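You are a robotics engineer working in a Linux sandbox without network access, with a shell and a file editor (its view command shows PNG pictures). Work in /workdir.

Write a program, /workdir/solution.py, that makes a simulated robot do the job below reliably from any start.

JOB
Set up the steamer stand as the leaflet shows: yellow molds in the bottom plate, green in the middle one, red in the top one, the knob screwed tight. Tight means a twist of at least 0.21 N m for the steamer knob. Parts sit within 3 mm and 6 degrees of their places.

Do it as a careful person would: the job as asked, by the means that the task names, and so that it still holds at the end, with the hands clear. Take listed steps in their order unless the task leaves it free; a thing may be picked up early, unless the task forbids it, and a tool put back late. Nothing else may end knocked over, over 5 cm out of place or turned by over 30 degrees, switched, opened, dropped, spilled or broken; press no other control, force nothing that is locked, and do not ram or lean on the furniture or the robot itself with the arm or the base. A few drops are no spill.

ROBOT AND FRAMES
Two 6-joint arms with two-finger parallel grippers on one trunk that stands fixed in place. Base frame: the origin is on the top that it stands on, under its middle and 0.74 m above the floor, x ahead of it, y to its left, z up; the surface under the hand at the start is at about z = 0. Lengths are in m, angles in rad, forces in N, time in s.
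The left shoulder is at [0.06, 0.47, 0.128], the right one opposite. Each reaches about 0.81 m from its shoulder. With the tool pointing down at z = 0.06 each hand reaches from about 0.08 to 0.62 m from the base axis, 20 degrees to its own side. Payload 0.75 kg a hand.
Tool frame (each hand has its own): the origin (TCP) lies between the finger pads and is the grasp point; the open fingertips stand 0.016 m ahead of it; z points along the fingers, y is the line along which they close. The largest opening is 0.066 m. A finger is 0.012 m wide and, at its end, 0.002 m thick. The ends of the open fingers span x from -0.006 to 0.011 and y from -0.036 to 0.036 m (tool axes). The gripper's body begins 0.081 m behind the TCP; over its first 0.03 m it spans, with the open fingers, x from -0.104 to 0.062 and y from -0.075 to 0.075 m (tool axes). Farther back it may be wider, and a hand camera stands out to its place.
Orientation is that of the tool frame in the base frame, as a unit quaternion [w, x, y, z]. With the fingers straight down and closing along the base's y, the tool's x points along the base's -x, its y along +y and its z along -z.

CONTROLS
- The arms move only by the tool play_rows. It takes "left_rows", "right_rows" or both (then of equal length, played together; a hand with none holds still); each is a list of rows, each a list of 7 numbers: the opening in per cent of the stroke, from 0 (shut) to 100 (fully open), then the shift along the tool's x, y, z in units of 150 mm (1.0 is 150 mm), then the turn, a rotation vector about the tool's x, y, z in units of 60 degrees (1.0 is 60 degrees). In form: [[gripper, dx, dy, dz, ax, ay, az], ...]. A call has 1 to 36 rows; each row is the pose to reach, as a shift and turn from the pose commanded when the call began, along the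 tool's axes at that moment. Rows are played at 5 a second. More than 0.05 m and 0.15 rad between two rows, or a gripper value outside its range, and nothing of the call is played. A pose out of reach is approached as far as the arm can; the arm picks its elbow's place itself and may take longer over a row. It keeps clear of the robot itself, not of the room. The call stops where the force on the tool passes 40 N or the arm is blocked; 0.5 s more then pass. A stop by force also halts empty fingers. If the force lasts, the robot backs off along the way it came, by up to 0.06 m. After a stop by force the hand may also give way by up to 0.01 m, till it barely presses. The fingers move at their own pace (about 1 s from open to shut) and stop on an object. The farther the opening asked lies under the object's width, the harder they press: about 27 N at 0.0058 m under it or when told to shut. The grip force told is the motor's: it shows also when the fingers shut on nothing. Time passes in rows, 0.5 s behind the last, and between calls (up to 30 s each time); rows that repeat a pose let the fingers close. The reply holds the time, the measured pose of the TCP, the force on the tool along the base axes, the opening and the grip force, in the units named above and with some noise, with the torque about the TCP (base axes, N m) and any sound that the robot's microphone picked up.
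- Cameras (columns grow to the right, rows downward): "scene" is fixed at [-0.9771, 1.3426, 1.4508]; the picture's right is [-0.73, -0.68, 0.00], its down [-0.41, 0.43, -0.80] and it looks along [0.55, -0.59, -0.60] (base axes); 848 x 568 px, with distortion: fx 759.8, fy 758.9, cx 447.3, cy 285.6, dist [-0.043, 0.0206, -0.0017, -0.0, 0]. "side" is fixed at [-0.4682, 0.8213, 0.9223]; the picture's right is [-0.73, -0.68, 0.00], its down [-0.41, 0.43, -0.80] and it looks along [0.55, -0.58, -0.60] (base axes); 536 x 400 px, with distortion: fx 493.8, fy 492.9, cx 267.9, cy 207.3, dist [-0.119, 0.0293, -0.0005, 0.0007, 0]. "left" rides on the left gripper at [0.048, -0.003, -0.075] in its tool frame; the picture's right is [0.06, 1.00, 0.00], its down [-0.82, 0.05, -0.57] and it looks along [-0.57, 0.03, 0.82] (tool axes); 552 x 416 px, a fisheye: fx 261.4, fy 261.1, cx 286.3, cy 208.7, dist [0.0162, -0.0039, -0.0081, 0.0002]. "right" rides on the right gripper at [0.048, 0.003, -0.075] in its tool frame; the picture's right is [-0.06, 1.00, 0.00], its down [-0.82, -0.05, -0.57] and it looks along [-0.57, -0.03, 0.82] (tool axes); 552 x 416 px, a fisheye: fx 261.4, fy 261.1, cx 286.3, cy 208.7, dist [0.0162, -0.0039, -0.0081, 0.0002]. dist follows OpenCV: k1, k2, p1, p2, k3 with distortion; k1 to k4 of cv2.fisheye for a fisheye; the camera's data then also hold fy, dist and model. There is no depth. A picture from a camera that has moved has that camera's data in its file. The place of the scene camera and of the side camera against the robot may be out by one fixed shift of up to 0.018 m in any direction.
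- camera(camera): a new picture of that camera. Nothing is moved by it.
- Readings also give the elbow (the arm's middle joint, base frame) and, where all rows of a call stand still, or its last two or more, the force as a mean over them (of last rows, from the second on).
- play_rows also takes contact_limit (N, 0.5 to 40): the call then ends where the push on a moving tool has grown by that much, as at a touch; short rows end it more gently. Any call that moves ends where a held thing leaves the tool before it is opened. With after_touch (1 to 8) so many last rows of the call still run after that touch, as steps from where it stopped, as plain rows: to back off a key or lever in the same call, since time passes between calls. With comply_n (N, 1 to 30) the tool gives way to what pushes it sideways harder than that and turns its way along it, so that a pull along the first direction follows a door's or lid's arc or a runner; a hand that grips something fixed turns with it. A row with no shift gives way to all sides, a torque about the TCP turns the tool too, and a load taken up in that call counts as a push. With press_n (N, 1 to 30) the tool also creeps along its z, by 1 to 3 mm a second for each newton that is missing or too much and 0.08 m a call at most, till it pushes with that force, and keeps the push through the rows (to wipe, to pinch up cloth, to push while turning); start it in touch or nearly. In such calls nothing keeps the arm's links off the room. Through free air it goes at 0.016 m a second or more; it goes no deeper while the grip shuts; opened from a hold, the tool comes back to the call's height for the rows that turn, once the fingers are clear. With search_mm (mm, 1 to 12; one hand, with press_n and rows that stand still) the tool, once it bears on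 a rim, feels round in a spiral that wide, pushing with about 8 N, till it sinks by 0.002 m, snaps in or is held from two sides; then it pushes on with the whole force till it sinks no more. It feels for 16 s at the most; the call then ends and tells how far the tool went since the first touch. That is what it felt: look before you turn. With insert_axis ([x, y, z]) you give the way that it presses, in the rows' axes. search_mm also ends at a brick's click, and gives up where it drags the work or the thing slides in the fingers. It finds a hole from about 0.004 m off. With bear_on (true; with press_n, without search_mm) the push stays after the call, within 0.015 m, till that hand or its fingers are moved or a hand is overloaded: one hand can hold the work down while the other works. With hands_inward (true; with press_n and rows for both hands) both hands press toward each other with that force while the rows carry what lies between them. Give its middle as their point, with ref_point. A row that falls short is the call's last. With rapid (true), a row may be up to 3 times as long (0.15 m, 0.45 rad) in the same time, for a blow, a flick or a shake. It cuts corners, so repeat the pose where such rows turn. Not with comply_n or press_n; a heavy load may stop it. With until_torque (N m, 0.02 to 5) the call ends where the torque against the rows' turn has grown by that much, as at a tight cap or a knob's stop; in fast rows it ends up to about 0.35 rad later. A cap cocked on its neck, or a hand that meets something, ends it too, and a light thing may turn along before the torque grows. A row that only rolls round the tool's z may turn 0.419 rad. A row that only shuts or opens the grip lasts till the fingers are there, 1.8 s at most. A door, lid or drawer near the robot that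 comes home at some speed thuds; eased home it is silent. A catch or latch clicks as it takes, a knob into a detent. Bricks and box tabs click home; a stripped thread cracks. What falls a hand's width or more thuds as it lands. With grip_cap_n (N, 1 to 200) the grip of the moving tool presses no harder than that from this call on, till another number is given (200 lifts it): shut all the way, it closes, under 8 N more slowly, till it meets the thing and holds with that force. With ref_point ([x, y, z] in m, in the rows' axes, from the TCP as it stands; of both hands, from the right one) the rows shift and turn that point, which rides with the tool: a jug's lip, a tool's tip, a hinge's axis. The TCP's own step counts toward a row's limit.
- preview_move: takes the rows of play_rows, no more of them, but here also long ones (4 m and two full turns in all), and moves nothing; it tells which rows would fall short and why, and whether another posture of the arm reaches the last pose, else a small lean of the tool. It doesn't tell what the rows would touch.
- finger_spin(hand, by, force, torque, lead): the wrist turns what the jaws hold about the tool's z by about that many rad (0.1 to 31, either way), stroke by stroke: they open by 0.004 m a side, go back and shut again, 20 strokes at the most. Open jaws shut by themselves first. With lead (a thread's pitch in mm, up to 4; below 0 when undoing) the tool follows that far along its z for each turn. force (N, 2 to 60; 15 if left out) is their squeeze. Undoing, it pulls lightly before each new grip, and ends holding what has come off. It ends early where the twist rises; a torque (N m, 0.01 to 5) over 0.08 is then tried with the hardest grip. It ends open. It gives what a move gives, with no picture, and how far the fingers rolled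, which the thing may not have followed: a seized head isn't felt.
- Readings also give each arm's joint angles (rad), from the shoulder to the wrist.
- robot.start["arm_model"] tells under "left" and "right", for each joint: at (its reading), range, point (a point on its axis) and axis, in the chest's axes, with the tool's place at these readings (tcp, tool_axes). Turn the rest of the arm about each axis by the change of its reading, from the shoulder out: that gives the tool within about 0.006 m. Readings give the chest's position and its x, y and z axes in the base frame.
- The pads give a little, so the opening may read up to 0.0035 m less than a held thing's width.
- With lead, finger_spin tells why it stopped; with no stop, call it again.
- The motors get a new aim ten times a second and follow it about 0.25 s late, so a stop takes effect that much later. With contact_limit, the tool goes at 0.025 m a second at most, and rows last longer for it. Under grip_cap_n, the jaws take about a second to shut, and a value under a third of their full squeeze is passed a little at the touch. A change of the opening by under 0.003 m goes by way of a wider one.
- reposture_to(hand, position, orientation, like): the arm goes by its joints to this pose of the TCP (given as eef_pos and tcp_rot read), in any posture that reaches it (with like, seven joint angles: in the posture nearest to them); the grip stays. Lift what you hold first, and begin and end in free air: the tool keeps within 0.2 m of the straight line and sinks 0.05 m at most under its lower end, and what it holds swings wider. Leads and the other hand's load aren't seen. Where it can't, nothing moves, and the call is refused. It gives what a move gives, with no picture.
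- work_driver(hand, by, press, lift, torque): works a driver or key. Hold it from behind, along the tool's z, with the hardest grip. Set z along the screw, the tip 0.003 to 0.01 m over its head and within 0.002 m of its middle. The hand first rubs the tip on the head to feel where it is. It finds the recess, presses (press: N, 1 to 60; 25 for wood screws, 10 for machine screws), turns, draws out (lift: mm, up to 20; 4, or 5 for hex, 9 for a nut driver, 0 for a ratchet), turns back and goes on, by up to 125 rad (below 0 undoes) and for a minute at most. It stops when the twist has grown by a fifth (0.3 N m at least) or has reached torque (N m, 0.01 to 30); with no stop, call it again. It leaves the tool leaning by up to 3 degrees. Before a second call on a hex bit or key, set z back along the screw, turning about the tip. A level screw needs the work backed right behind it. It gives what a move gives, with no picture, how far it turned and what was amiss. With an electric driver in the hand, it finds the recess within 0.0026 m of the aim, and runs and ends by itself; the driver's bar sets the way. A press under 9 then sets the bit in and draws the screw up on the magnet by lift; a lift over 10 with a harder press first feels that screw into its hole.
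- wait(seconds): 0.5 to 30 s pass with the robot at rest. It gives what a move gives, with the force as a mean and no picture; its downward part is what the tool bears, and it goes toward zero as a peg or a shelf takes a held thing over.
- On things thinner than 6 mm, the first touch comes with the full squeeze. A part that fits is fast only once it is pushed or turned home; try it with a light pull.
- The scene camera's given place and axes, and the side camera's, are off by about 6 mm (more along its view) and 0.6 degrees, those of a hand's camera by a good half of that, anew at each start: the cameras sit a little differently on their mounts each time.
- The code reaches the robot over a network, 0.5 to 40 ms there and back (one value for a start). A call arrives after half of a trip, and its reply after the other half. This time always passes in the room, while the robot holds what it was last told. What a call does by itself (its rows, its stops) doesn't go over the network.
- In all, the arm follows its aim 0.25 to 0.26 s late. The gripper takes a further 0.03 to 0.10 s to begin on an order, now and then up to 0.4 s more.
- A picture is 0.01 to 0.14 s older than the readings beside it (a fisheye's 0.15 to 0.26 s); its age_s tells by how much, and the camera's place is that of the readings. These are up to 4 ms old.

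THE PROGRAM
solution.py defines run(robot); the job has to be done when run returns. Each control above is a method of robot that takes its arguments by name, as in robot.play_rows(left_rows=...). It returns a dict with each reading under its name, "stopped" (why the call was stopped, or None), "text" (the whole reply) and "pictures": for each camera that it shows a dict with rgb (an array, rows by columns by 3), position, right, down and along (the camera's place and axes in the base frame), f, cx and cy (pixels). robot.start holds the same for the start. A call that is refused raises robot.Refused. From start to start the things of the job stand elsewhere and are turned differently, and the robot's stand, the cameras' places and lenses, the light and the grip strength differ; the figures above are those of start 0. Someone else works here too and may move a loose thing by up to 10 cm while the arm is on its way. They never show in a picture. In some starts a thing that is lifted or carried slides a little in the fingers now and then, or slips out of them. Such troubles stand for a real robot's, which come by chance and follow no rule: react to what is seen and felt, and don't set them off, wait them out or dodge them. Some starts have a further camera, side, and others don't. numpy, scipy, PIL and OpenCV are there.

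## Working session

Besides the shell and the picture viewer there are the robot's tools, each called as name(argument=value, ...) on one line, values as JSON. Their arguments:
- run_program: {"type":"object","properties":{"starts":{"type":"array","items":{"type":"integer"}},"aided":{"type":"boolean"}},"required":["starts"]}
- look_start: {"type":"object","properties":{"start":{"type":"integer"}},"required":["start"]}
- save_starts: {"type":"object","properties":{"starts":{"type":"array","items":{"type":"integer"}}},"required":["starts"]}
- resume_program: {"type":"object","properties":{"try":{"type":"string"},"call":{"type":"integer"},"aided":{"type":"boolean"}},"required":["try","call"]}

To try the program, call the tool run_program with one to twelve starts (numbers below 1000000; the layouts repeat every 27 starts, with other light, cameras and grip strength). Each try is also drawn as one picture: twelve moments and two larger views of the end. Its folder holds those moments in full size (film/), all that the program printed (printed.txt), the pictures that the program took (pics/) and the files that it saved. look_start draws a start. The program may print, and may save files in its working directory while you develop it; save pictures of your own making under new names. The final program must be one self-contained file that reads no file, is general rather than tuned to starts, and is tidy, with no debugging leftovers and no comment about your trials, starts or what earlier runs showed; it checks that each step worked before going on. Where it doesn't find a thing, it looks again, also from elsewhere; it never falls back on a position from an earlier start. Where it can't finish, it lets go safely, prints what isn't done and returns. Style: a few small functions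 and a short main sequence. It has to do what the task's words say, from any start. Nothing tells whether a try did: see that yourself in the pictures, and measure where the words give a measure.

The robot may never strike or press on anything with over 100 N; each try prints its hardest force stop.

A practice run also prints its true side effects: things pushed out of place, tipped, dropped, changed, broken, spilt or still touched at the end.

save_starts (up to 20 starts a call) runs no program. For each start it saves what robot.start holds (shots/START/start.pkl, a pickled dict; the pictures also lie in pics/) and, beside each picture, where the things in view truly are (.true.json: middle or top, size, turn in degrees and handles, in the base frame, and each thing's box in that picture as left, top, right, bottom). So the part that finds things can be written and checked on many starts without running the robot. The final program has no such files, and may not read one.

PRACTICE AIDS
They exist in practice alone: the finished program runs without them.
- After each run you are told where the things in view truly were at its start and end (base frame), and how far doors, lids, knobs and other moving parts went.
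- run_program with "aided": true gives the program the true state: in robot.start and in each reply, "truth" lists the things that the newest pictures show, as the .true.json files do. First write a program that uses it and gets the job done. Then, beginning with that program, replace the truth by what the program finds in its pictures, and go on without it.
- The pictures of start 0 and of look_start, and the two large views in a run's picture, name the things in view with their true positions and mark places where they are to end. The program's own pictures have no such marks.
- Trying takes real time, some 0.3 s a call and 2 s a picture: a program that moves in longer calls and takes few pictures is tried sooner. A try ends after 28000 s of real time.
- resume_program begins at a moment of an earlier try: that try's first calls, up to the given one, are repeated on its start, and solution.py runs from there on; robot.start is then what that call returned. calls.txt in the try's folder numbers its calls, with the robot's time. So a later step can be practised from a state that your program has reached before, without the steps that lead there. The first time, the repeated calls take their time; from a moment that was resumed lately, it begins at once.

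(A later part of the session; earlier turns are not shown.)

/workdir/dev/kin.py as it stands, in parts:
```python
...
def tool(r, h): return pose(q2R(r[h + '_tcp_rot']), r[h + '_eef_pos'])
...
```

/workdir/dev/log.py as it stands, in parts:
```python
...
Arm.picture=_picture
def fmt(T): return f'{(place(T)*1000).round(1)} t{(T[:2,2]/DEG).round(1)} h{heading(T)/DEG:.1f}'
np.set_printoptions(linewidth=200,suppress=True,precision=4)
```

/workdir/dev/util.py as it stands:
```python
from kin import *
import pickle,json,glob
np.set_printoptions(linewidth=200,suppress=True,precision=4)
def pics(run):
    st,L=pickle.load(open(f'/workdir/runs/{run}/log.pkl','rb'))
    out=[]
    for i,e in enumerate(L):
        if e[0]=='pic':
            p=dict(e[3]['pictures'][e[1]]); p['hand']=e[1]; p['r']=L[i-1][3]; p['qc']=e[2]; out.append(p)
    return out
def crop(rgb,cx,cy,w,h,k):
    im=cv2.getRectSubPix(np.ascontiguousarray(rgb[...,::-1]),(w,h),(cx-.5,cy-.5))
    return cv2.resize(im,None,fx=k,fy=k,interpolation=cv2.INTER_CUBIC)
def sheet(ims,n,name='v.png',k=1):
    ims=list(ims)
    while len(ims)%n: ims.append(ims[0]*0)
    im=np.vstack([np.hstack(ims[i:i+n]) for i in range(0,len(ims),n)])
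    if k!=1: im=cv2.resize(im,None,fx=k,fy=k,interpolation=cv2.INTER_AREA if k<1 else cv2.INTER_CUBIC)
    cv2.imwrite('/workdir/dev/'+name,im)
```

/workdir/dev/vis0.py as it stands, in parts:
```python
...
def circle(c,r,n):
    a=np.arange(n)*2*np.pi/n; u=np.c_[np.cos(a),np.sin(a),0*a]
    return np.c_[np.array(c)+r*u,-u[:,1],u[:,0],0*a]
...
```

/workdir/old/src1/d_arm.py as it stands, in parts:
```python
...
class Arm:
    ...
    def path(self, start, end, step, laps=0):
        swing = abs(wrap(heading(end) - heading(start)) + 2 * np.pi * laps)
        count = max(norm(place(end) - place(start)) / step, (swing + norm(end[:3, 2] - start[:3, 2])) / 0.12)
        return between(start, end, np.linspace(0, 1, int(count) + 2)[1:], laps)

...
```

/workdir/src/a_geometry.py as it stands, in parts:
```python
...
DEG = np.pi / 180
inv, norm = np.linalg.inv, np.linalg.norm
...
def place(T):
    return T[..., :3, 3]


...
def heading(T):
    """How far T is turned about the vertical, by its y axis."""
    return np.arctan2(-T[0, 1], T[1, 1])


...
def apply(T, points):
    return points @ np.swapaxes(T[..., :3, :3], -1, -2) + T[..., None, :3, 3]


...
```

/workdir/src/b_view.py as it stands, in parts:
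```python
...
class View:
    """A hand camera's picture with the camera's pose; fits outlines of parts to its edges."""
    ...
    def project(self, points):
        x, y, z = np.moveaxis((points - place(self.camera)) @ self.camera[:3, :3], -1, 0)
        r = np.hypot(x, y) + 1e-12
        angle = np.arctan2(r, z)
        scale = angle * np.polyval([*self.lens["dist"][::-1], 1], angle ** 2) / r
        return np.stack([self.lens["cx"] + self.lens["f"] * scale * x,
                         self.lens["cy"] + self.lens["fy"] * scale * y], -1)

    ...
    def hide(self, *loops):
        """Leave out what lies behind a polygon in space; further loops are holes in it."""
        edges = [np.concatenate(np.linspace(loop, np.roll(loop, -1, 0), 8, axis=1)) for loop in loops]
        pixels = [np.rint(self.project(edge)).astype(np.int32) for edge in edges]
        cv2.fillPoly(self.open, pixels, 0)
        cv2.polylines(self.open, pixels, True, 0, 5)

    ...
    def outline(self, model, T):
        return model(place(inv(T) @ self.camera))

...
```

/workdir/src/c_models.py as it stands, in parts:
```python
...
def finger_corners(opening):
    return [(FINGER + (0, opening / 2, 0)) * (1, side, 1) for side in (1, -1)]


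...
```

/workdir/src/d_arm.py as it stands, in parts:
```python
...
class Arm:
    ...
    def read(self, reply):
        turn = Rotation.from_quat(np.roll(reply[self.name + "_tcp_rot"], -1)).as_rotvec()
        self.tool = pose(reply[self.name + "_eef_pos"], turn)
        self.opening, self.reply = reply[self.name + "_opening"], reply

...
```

run_program(starts=[5,9,10,14,35,51], aided=true)

```text
start 5: the program ran to its end; ended at 69 s after 42 calls; force stops 0; side effects: none; picture: runs/010_start5/film.png
truly, at the start (base frame, m): steamer foot middle [0.303, 0.082, 0.091], turned 51.0 degrees; steamer plate middle [0.276, 0.444, 0.033], turned -90.0 degrees; batter mold middle [0.248, -0.098, 0.024], turned -90.0 degrees; batter mold middle [0.319, -0.232, 0.024], turned -90.0 degrees; batter mold middle [0.441, -0.16, 0.018], turned -81.0 degrees; steamer plate middle [0.276, 0.296, 0.033], turned -90.0 degrees; batter mold middle [0.194, -0.158, 0.018], turned 21.0 degrees; batter mold middle [0.318, -0.098, 0.024], turned -90.0 degrees; batter mold middle [0.405, -0.229, 0.024], turned 109.0 degrees; steamer plate middle [0.406, 0.37, 0.033], turned -30.0 degrees; batter mold middle [0.249, -0.232, 0.024], turned -90.0 degrees; batter mold middle [0.318, -0.165, 0.024], turned -90.0 degrees; batter mold middle [0.388, -0.098, 0.024], turned -90.0 degrees; steamer knob middle [0.319, -0.303, 0.028], turned -90.0 degrees; steamer mold board middle [0.319, -0.198, 0.005], turned -90.0 degrees; steamer plate board middle [0.34, 0.37, 0.005], turned -90.0 degrees
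truly, at the end (base frame, m): steamer foot middle [0.303, 0.082, 0.091], turned 51.0 degrees; steamer plate middle [0.276, 0.444, 0.033], turned -90.0 degrees; batter mold middle [0.248, -0.098, 0.024], turned -90.0 degrees; batter mold middle [0.319, -0.232, 0.024], turned -90.0 degrees; batter mold middle [0.441, -0.16, 0.018], turned -81.0 degrees; steamer plate middle [0.276, 0.296, 0.033], turned -90.0 degrees; batter mold middle [0.194, -0.158, 0.018], turned 21.0 degrees; batter mold middle [0.318, -0.098, 0.024], turned -90.0 degrees; batter mold middle [0.405, -0.229, 0.024], turned 109.0 degrees; steamer plate middle [0.406, 0.37, 0.033], turned -30.0 degrees; batter mold middle [0.249, -0.232, 0.024], turned -90.0 degrees; batter mold middle [0.318, -0.165, 0.024], turned -90.0 degrees; batter mold middle [0.388, -0.098, 0.024], turned -90.0 degrees; steamer knob middle [0.319, -0.303, 0.028], turned -90.0 degrees; steamer mold board middle [0.319, -0.198, 0.005], turned -90.0 degrees; steamer plate board middle [0.34, 0.37, 0.005], turned -90.0 degrees
True
True

start 9: the program ran to its end; ended at 69 s after 42 calls; force stops 0; side effects: none; picture: runs/010_start9/film.png
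truly, at the start (base frame, m): steamer foot middle [0.319, -0.005, 0.091], turned 71.0 degrees; steamer plate middle [0.222, 0.427, 0.033], turned 3.0 degrees; batter mold middle [0.196, -0.145, 0.019], turned -53.0 degrees; batter mold middle [0.316, -0.289, 0.024], turned -91.0 degrees; batter mold middle [0.443, -0.217, 0.018], turned -93.0 degrees; steamer plate middle [0.282, 0.252, 0.033], turned -86.0 degrees; batter mold middle [0.246, -0.221, 0.024], turned -91.0 degrees; batter mold middle [0.317, -0.155, 0.024], turned -91.0 degrees; batter mold middle [0.386, -0.289, 0.024], turned -91.0 degrees; steamer plate middle [0.406, 0.335, 0.033], turned -26.0 degrees; batter mold middle [0.246, -0.288, 0.024], turned -91.0 degrees; batter mold middle [0.316, -0.222, 0.024], turned -91.0 degrees; batter mold middle [0.442, -0.161, 0.018], turned -7.0 degrees; steamer knob middle [0.315, -0.36, 0.028], turned -91.0 degrees; steamer mold board middle [0.316, -0.255, 0.005], turned -91.0 degrees; steamer plate board middle [0.341, 0.33, 0.005], turned -86.0 degrees
truly, at the end (base frame, m): steamer foot middle [0.319, -0.005, 0.091], turned 71.0 degrees; steamer plate middle [0.222, 0.427, 0.033], turned 3.0 degrees; batter mold middle [0.196, -0.145, 0.019], turned -53.0 degrees; batter mold middle [0.316, -0.289, 0.024], turned -91.0 degrees; batter mold middle [0.443, -0.217, 0.018], turned -93.0 degrees; steamer plate middle [0.282, 0.252, 0.033], turned -86.0 degrees; batter mold middle [0.246, -0.221, 0.024], turned -91.0 degrees; batter mold middle [0.317, -0.155, 0.024], turned -91.0 degrees; batter mold middle [0.386, -0.289, 0.024], turned -91.0 degrees; steamer plate middle [0.406, 0.335, 0.033], turned -26.0 degrees; batter mold middle [0.246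, -0.288, 0.024], turned -91.0 degrees; batter mold middle [0.316, -0.222, 0.024], turned -91.0 degrees; batter mold middle [0.442, -0.161, 0.018], turned -7.0 degrees; steamer knob middle [0.315, -0.36, 0.028], turned -91.0 degrees; steamer mold board middle [0.316, -0.255, 0.005], turned -91.0 degrees; steamer plate board middle [0.341, 0.33, 0.005], turned -86.0 degrees
True
True

start 10: the program ran to its end; ended at 66 s after 40 calls; force stops 0; side effects: none; picture: runs/010_start10/film.png
truly, at the start (base frame, m): steamer foot middle [0.349, -0.003, 0.091], turned -153.0 degrees; steamer plate middle [0.211, 0.444, 0.033], turned 93.0 degrees; batter mold middle [0.27, -0.141, 0.024], turned -96.0 degrees; batter mold middle [0.326, -0.282, 0.024], turned -96.0 degrees; batter mold middle [0.441, -0.223, 0.024], turned -41.0 degrees; steamer plate middle [0.301, 0.216, 0.032], turned -4.0 degrees; batter mold middle [0.263, -0.208, 0.024], turned -96.0 degrees; batter mold middle [0.34, -0.149, 0.024], turned -96.0 degrees; batter mold middle [0.396, -0.289, 0.024], turned -96.0 degrees; steamer plate middle [0.475, 0.397, 0.033], turned 83.0 degrees; batter mold middle [0.256, -0.275, 0.024], turned -96.0 degrees; batter mold middle [0.333, -0.215, 0.024], turned -96.0 degrees; batter mold middle [0.467, -0.151, 0.018], turned 98.0 degrees; steamer knob middle [0.337, -0.346, 0.028], turned 38.0 degrees; steamer mold board middle [0.329, -0.248, 0.005], turned -96.0 degrees; steamer stand leaflet middle [0.612, 0.043, 0.133], turned -92.0 degrees
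truly, at the end (base frame, m): steamer foot middle [0.349, -0.003, 0.091], turned -153.0 degrees; steamer plate middle [0.211, 0.444, 0.033], turned 93.0 degrees; batter mold middle [0.27, -0.141, 0.024], turned -96.0 degrees; batter mold middle [0.326, -0.282, 0.024], turned -96.0 degrees; batter mold middle [0.441, -0.223, 0.024], turned -41.0 degrees; steamer plate middle [0.301, 0.216, 0.032], turned -4.0 degrees; batter mold middle [0.263, -0.208, 0.024], turned -96.0 degrees; batter mold middle [0.34, -0.149, 0.024], turned -96.0 degrees; batter mold middle [0.396, -0.289, 0.024], turned -96.0 degrees; steamer plate middle [0.475, 0.397, 0.033], turned 83.0 degrees; batter mold middle [0.256, -0.275, 0.024], turned -96.0 degrees; batter mold middle [0.333, -0.215, 0.024], turned -96.0 degrees; batter mold middle [0.467, -0.151, 0.018], turned 98.0 degrees; steamer knob middle [0.337, -0.346, 0.028], turned 38.0 degrees; steamer mold board middle [0.329, -0.248, 0.005], turned -96.0 degrees; steamer plate board middle [0.348, 0.369, 0.005], turned -87.0 degrees
True
True

start 14: the program ran to its end; ended at 68 s after 42 calls; force stops 0; side effects: none; picture: runs/010_start14/film.png
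truly, at the start (base frame, m): steamer foot middle [0.237, 0.032, 0.091], turned -81.0 degrees; steamer plate middle [0.226, 0.444, 0.033], turned -90.0 degrees; batter mold middle [0.18, -0.087, 0.018], turned -39.0 degrees; batter mold middle [0.274, -0.255, 0.024], turned -101.0 degrees; batter mold middle [0.356, -0.203, 0.024], turned -101.0 degrees; steamer plate middle [0.159, 0.286, 0.033], turned 13.0 degrees; batter mold middle [0.219, -0.175, 0.024], turned -101.0 degrees; batter mold middle [0.3, -0.123, 0.024], turned -101.0 degrees; batter mold middle [0.343, -0.269, 0.024], turned -101.0 degrees; steamer plate middle [0.356, 0.37, 0.033], turned -30.0 degrees; batter mold middle [0.206, -0.241, 0.024], turned -101.0 degrees; batter mold middle [0.287, -0.189, 0.024], turned -101.0 degrees; batter mold middle [0.369, -0.137, 0.024], turned -101.0 degrees; steamer knob middle [0.26, -0.324, 0.028], turned -101.0 degrees; steamer mold board middle [0.281, -0.222, 0.005], turned -101.0 degrees; steamer stand leaflet middle [0.553, 0.054, 0.133], turned -89.0 degrees
truly, at the end (base frame, m): steamer foot middle [0.237, 0.032, 0.091], turned -81.0 degrees; steamer plate middle [0.226, 0.444, 0.033], turned -90.0 degrees; batter mold middle [0.18, -0.087, 0.018], turned -39.0 degrees; batter mold middle [0.274, -0.255, 0.024], turned -101.0 degrees; batter mold middle [0.356, -0.203, 0.024], turned -101.0 degrees; steamer plate middle [0.159, 0.286, 0.033], turned 13.0 degrees; batter mold middle [0.219, -0.175, 0.024], turned -101.0 degrees; batter mold middle [0.3, -0.123, 0.024], turned -101.0 degrees; batter mold middle [0.343, -0.269, 0.024], turned -101.0 degrees; steamer plate middle [0.356, 0.37, 0.033], turned -30.0 degrees; batter mold middle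 [0.206, -0.241, 0.024], turned -101.0 degrees; batter mold middle [0.287, -0.189, 0.024], turned -101.0 degrees; batter mold middle [0.369, -0.137, 0.024], turned -101.0 degrees; steamer knob middle [0.26, -0.324, 0.028], turned -101.0 degrees; steamer mold board middle [0.281, -0.222, 0.005], turned -101.0 degrees; steamer plate board middle [0.29, 0.37, 0.005], turned -90.0 degrees
True
True

start 35: the program ran to its end; ended at 68 s after 42 calls; force stops 0; side effects: none; picture: runs/010_start35/film.png
truly, at the start (base frame, m): steamer foot middle [0.391, 0.038, 0.091], turned 162.0 degrees; steamer plate middle [0.278, 0.373, 0.033], turned -98.0 degrees; batter mold middle [0.248, -0.199, 0.024], turned -80.0 degrees; batter mold middle [0.329, -0.322, 0.024], turned 172.0 degrees; batter mold middle [0.397, -0.242, 0.024], turned -80.0 degrees; steamer plate middle [0.182, 0.151, 0.031], turned -120.0 degrees; batter mold middle [0.259, -0.265, 0.024], turned -80.0 degrees; batter mold middle [0.317, -0.188, 0.024], turned -80.0 degrees; batter mold middle [0.408, -0.308, 0.024], turned -80.0 degrees; steamer plate middle [0.396, 0.281, 0.033], turned -38.0 degrees; batter mold middle [0.27, -0.332, 0.024], turned -80.0 degrees; batter mold middle [0.328, -0.254, 0.024], turned -80.0 degrees; batter mold middle [0.386, -0.176, 0.024], turned -80.0 degrees; steamer knob middle [0.351, -0.39, 0.028], turned -80.0 degrees; steamer mold board middle [0.334, -0.286, 0.005], turned -80.0 degrees; steamer stand leaflet middle [0.604, -0.007, 0.133], turned -90.0 degrees
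truly, at the end (base frame, m): steamer foot middle [0.391, 0.038, 0.091], turned 162.0 degrees; steamer plate middle [0.278, 0.373, 0.033], turned -98.0 degrees; batter mold middle [0.248, -0.199, 0.024], turned -80.0 degrees; batter mold middle [0.329, -0.322, 0.024], turned 172.0 degrees; batter mold middle [0.397, -0.242, 0.024], turned -80.0 degrees; steamer plate middle [0.182, 0.151, 0.031], turned -120.0 degrees; batter mold middle [0.259, -0.265, 0.024], turned -80.0 degrees; batter mold middle [0.317, -0.188, 0.024], turned -80.0 degrees; batter mold middle [0.408, -0.308, 0.024], turned -80.0 degrees; steamer plate middle [0.396, 0.281, 0.033], turned -38.0 degrees; batter mold middle [0.27, -0.332, 0.024], turned -80.0 degrees; batter mold middle [0.328, -0.254, 0.024], turned -80.0 degrees; batter mold middle [0.386, -0.176, 0.024], turned -80.0 degrees; steamer knob middle [0.351, -0.39, 0.028], turned -80.0 degrees; steamer mold board middle [0.334, -0.286, 0.005], turned -80.0 degrees; steamer plate board middle [0.33, 0.291, 0.005], turned -98.0 degrees
True
True

start 51: the program ran to its end; ended at 68 s after 42 calls; force stops 0; side effects: none; picture: runs/010_start51/film.png
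truly, at the start (base frame, m): steamer foot middle [0.193, 0.055, 0.091], turned 158.0 degrees; steamer plate middle [0.276, 0.394, 0.033], turned -90.0 degrees; batter mold middle [0.217, -0.131, 0.018], turned 12.0 degrees; batter mold middle [0.332, -0.298, 0.024], turned -97.0 degrees; batter mold middle [0.409, -0.24, 0.024], turned -97.0 degrees; steamer plate middle [0.276, 0.246, 0.033], turned -90.0 degrees; batter mold middle [0.27, -0.224, 0.024], turned -97.0 degrees; batter mold middle [0.348, -0.165, 0.024], turned -97.0 degrees; batter mold middle [0.402, -0.307, 0.024], turned -97.0 degrees; steamer plate middle [0.406, 0.32, 0.033], turned -30.0 degrees; batter mold middle [0.262, -0.29, 0.024], turned -97.0 degrees; batter mold middle [0.34, -0.232, 0.024], turned -97.0 degrees; batter mold middle [0.417, -0.173, 0.024], turned -97.0 degrees; steamer knob middle [0.324, -0.369, 0.028], turned -97.0 degrees; steamer mold board middle [0.336, -0.265, 0.005], turned -97.0 degrees; steamer stand leaflet middle [0.605, 0.03, 0.133], turned -90.0 degrees
truly, at the end (base frame, m): steamer foot middle [0.193, 0.055, 0.091], turned 158.0 degrees; steamer plate middle [0.276, 0.394, 0.033], turned -90.0 degrees; batter mold middle [0.217, -0.131, 0.018], turned 12.0 degrees; batter mold middle [0.332, -0.298, 0.024], turned -97.0 degrees; batter mold middle [0.409, -0.24, 0.024], turned -97.0 degrees; steamer plate middle [0.276, 0.246, 0.033], turned -90.0 degrees; batter mold middle [0.27, -0.224, 0.024], turned -97.0 degrees; batter mold middle [0.348, -0.165, 0.024], turned -97.0 degrees; batter mold middle [0.402, -0.307, 0.024], turned -97.0 degrees; steamer plate middle [0.406, 0.32, 0.033], turned -30.0 degrees; batter mold middle [0.262, -0.29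, 0.024], turned -97.0 degrees; batter mold middle [0.34, -0.232, 0.024], turned -97.0 degrees; batter mold middle [0.417, -0.173, 0.024], turned -97.0 degrees; steamer knob middle [0.324, -0.369, 0.028], turned -97.0 degrees; steamer mold board middle [0.336, -0.265, 0.005], turned -97.0 degrees; steamer plate board middle [0.34, 0.32, 0.005], turned -90.0 degrees
True
True
```

```bash
cd /workdir/dev; cat > lib.py <<'EOF'
import glob,pickle,json,os,time
for _f in sorted(glob.glob('/workdir/src/[a-y]_*.py')): exec(compile(open(_f).read(),_f,'exec'))
from util import crop,sheet
np.set_printoptions(linewidth=200,suppress=True,precision=4)
def canvas(v,k=2,g=.8,mask=False):
    im=(255*(v.lens['rgb'][...,::-1]/255.)**g).astype(np.uint8)
    if mask: im[...,0][v.open==0]=150
    return cv2.resize(im,None,fx=k,fy=k,interpolation=cv2.INTER_CUBIC)
def draw(im,v,model,T,col=(255,0,255)):
    k=im.shape[1]/v.rgb.shape[1]
    for u in v.project(apply(T,v.outline(model,T)[:,:3])): cv2.circle(im,tuple(np.rint(((u+.5)*k-.5)*16).astype(int).tolist()),12,col,-1,cv2.LINE_AA,4)
    return im
def cut(im,v,P,w,h=None):
    k=im.shape[1]/v.rgb.shape[1]; return cv2.getRectSubPix(im,(w,h or w),tuple((v.project(np.array(P))*k).round().tolist()))
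def fmt(T): return f'{(place(T)*1000).round(1)} t{(T[:2,2]/DEG).round(1)} h{heading(T)/DEG:.1f}'
def entries(run):
    d=glob.glob(f'/workdir/runs/{run}')[0]; L=pickle.load(open(d+'/views.pkl','rb'))
    F=sorted((f for f in glob.glob(d+'/pics/*.png') if not os.path.basename(f).startswith('000')),key=lambda f:int(os.path.basename(f).split('_')[0]))
    for e,f in zip(L,F[-len(L):] if len(F)>len(L) else F): e['file']=f
    return [e for e in L if 'file' in e]
def mk(e):
    v=View(dict(e['lens'],rgb=cv2.imread(e['file'])[...,::-1]),e['tool']@e['mount']); v.e=e; v.tool=e['tool']
    for c in finger_corners(e['opening']): v.hide(apply(e['tool'],c))
    return v
def label(im,s,p=(2,12),k=.4):
    cv2.putText(im,s,p,0,k,(0,0,0),3); cv2.putText(im,s,p,0,k,(255,255,255),1); return im
EOF
python3 -c "
from lib import *
E=entries('010_start9'); print(len(E),len(glob.glob('../runs/010_start9/pics/*.png')))
sheet([cv2.imread(e['file']) for e in E if e['tag']=='run'][:6],3,k=.9)
ims=[]
for r in (5,9,10,14,51):
    for e in entries(f'010_start{r}')[8:]:
        v=mk(e); M=[t for t in e['truth'] if 'batter' in t['name']]
        t=min(M,key=lambda t:norm(np.array(t['centre'][:2])-v.tool[:2,3]))
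        if t['tilt']>3: ims.append(label(cut(canvas(v,2,1),v,t['centre'],190),f\"{r} {t['tilt']}\"))
print(t)
sheet(ims,8,'v2.png')
"
```

```text
20 24
{'name': 'batter mold', 'centre': [0.409, -0.24, 0.024], 'size': [0.044, 0.042, 0.027], 'yaw': -97.0, 'tilt': 0, 'foot_top_z': [0.01, 0.037]}
```

View /workdir/dev/v.png

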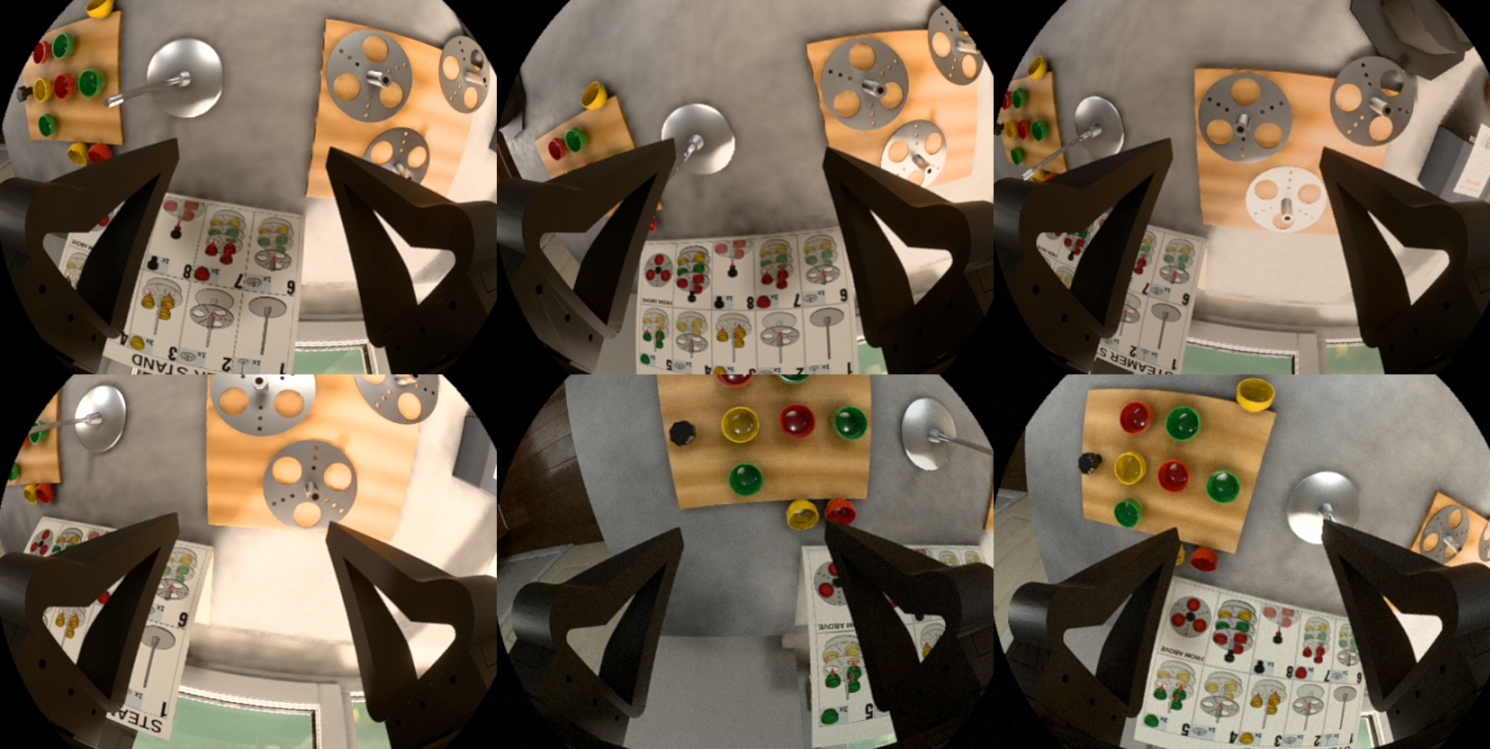

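View /workdir/dev/v2.png

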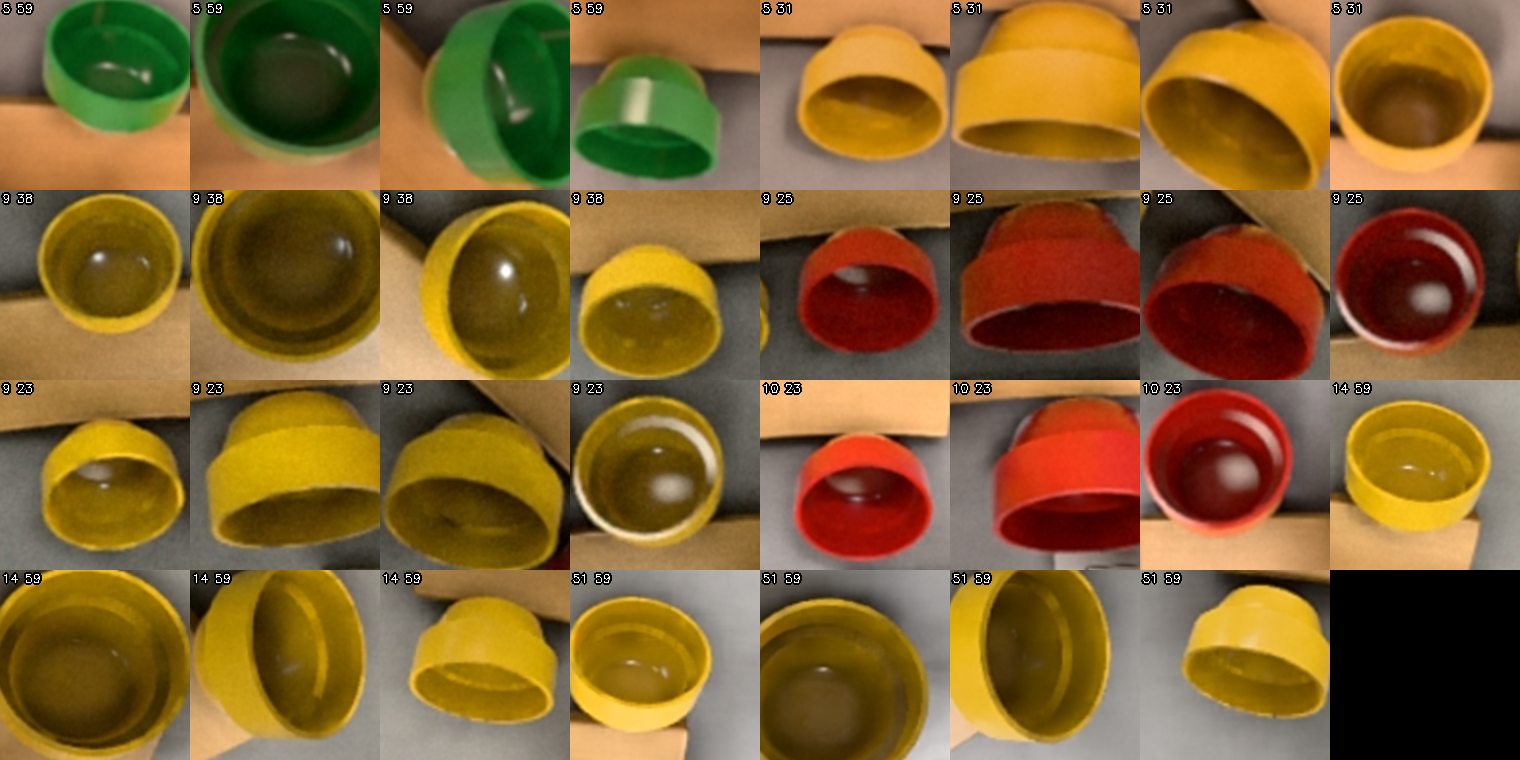

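```bash
cd /workdir/dev; cat > col2.py <<'EOF'
from lib import *
def feats(rgb):
    top=rgb.max(2); grey=(rgb.min(2)>.7*top)&(top>50)&(top<245)
    w=np.median(rgb[grey]/rgb[grey].mean(1,keepdims=True),0); r,g,b=np.moveaxis(rgb/w,2,0); t=np.maximum(r,g)+10
    return (np.minimum(g,2*r-g)-b)/t,(r-g)/t,(g-r)/t,(np.minimum(2*g-r,4*r-3*g)-b)/t
ims=[]
for s in range(40):
    p=pickle.load(open(f'../shots/{s}/start.pkl','rb'))['pictures']['right']
    rgb=cv2.GaussianBlur(p['rgb'].astype(np.float32),(0,0),.7); y,r,g,y2=feats(rgb)
    if s%2: continue
    a=cv2.applyColorMap((y*255).clip(0,255).astype(np.uint8),cv2.COLORMAP_TURBO)[:190,100:460]
    b=cv2.applyColorMap(((y2+.28)*255).clip(0,255).astype(np.uint8),cv2.COLORMAP_TURBO)[:190,100:460]
    ims.append(np.hstack([a,b]))
ims[0][:8,:256]=cv2.applyColorMap(np.arange(256,dtype=np.uint8)[None],cv2.COLORMAP_TURBO); ims[0][:8,128]=0
sheet(ims,4,k=.55)
EOF
python3 col2.py
```

```text
(no output)
```

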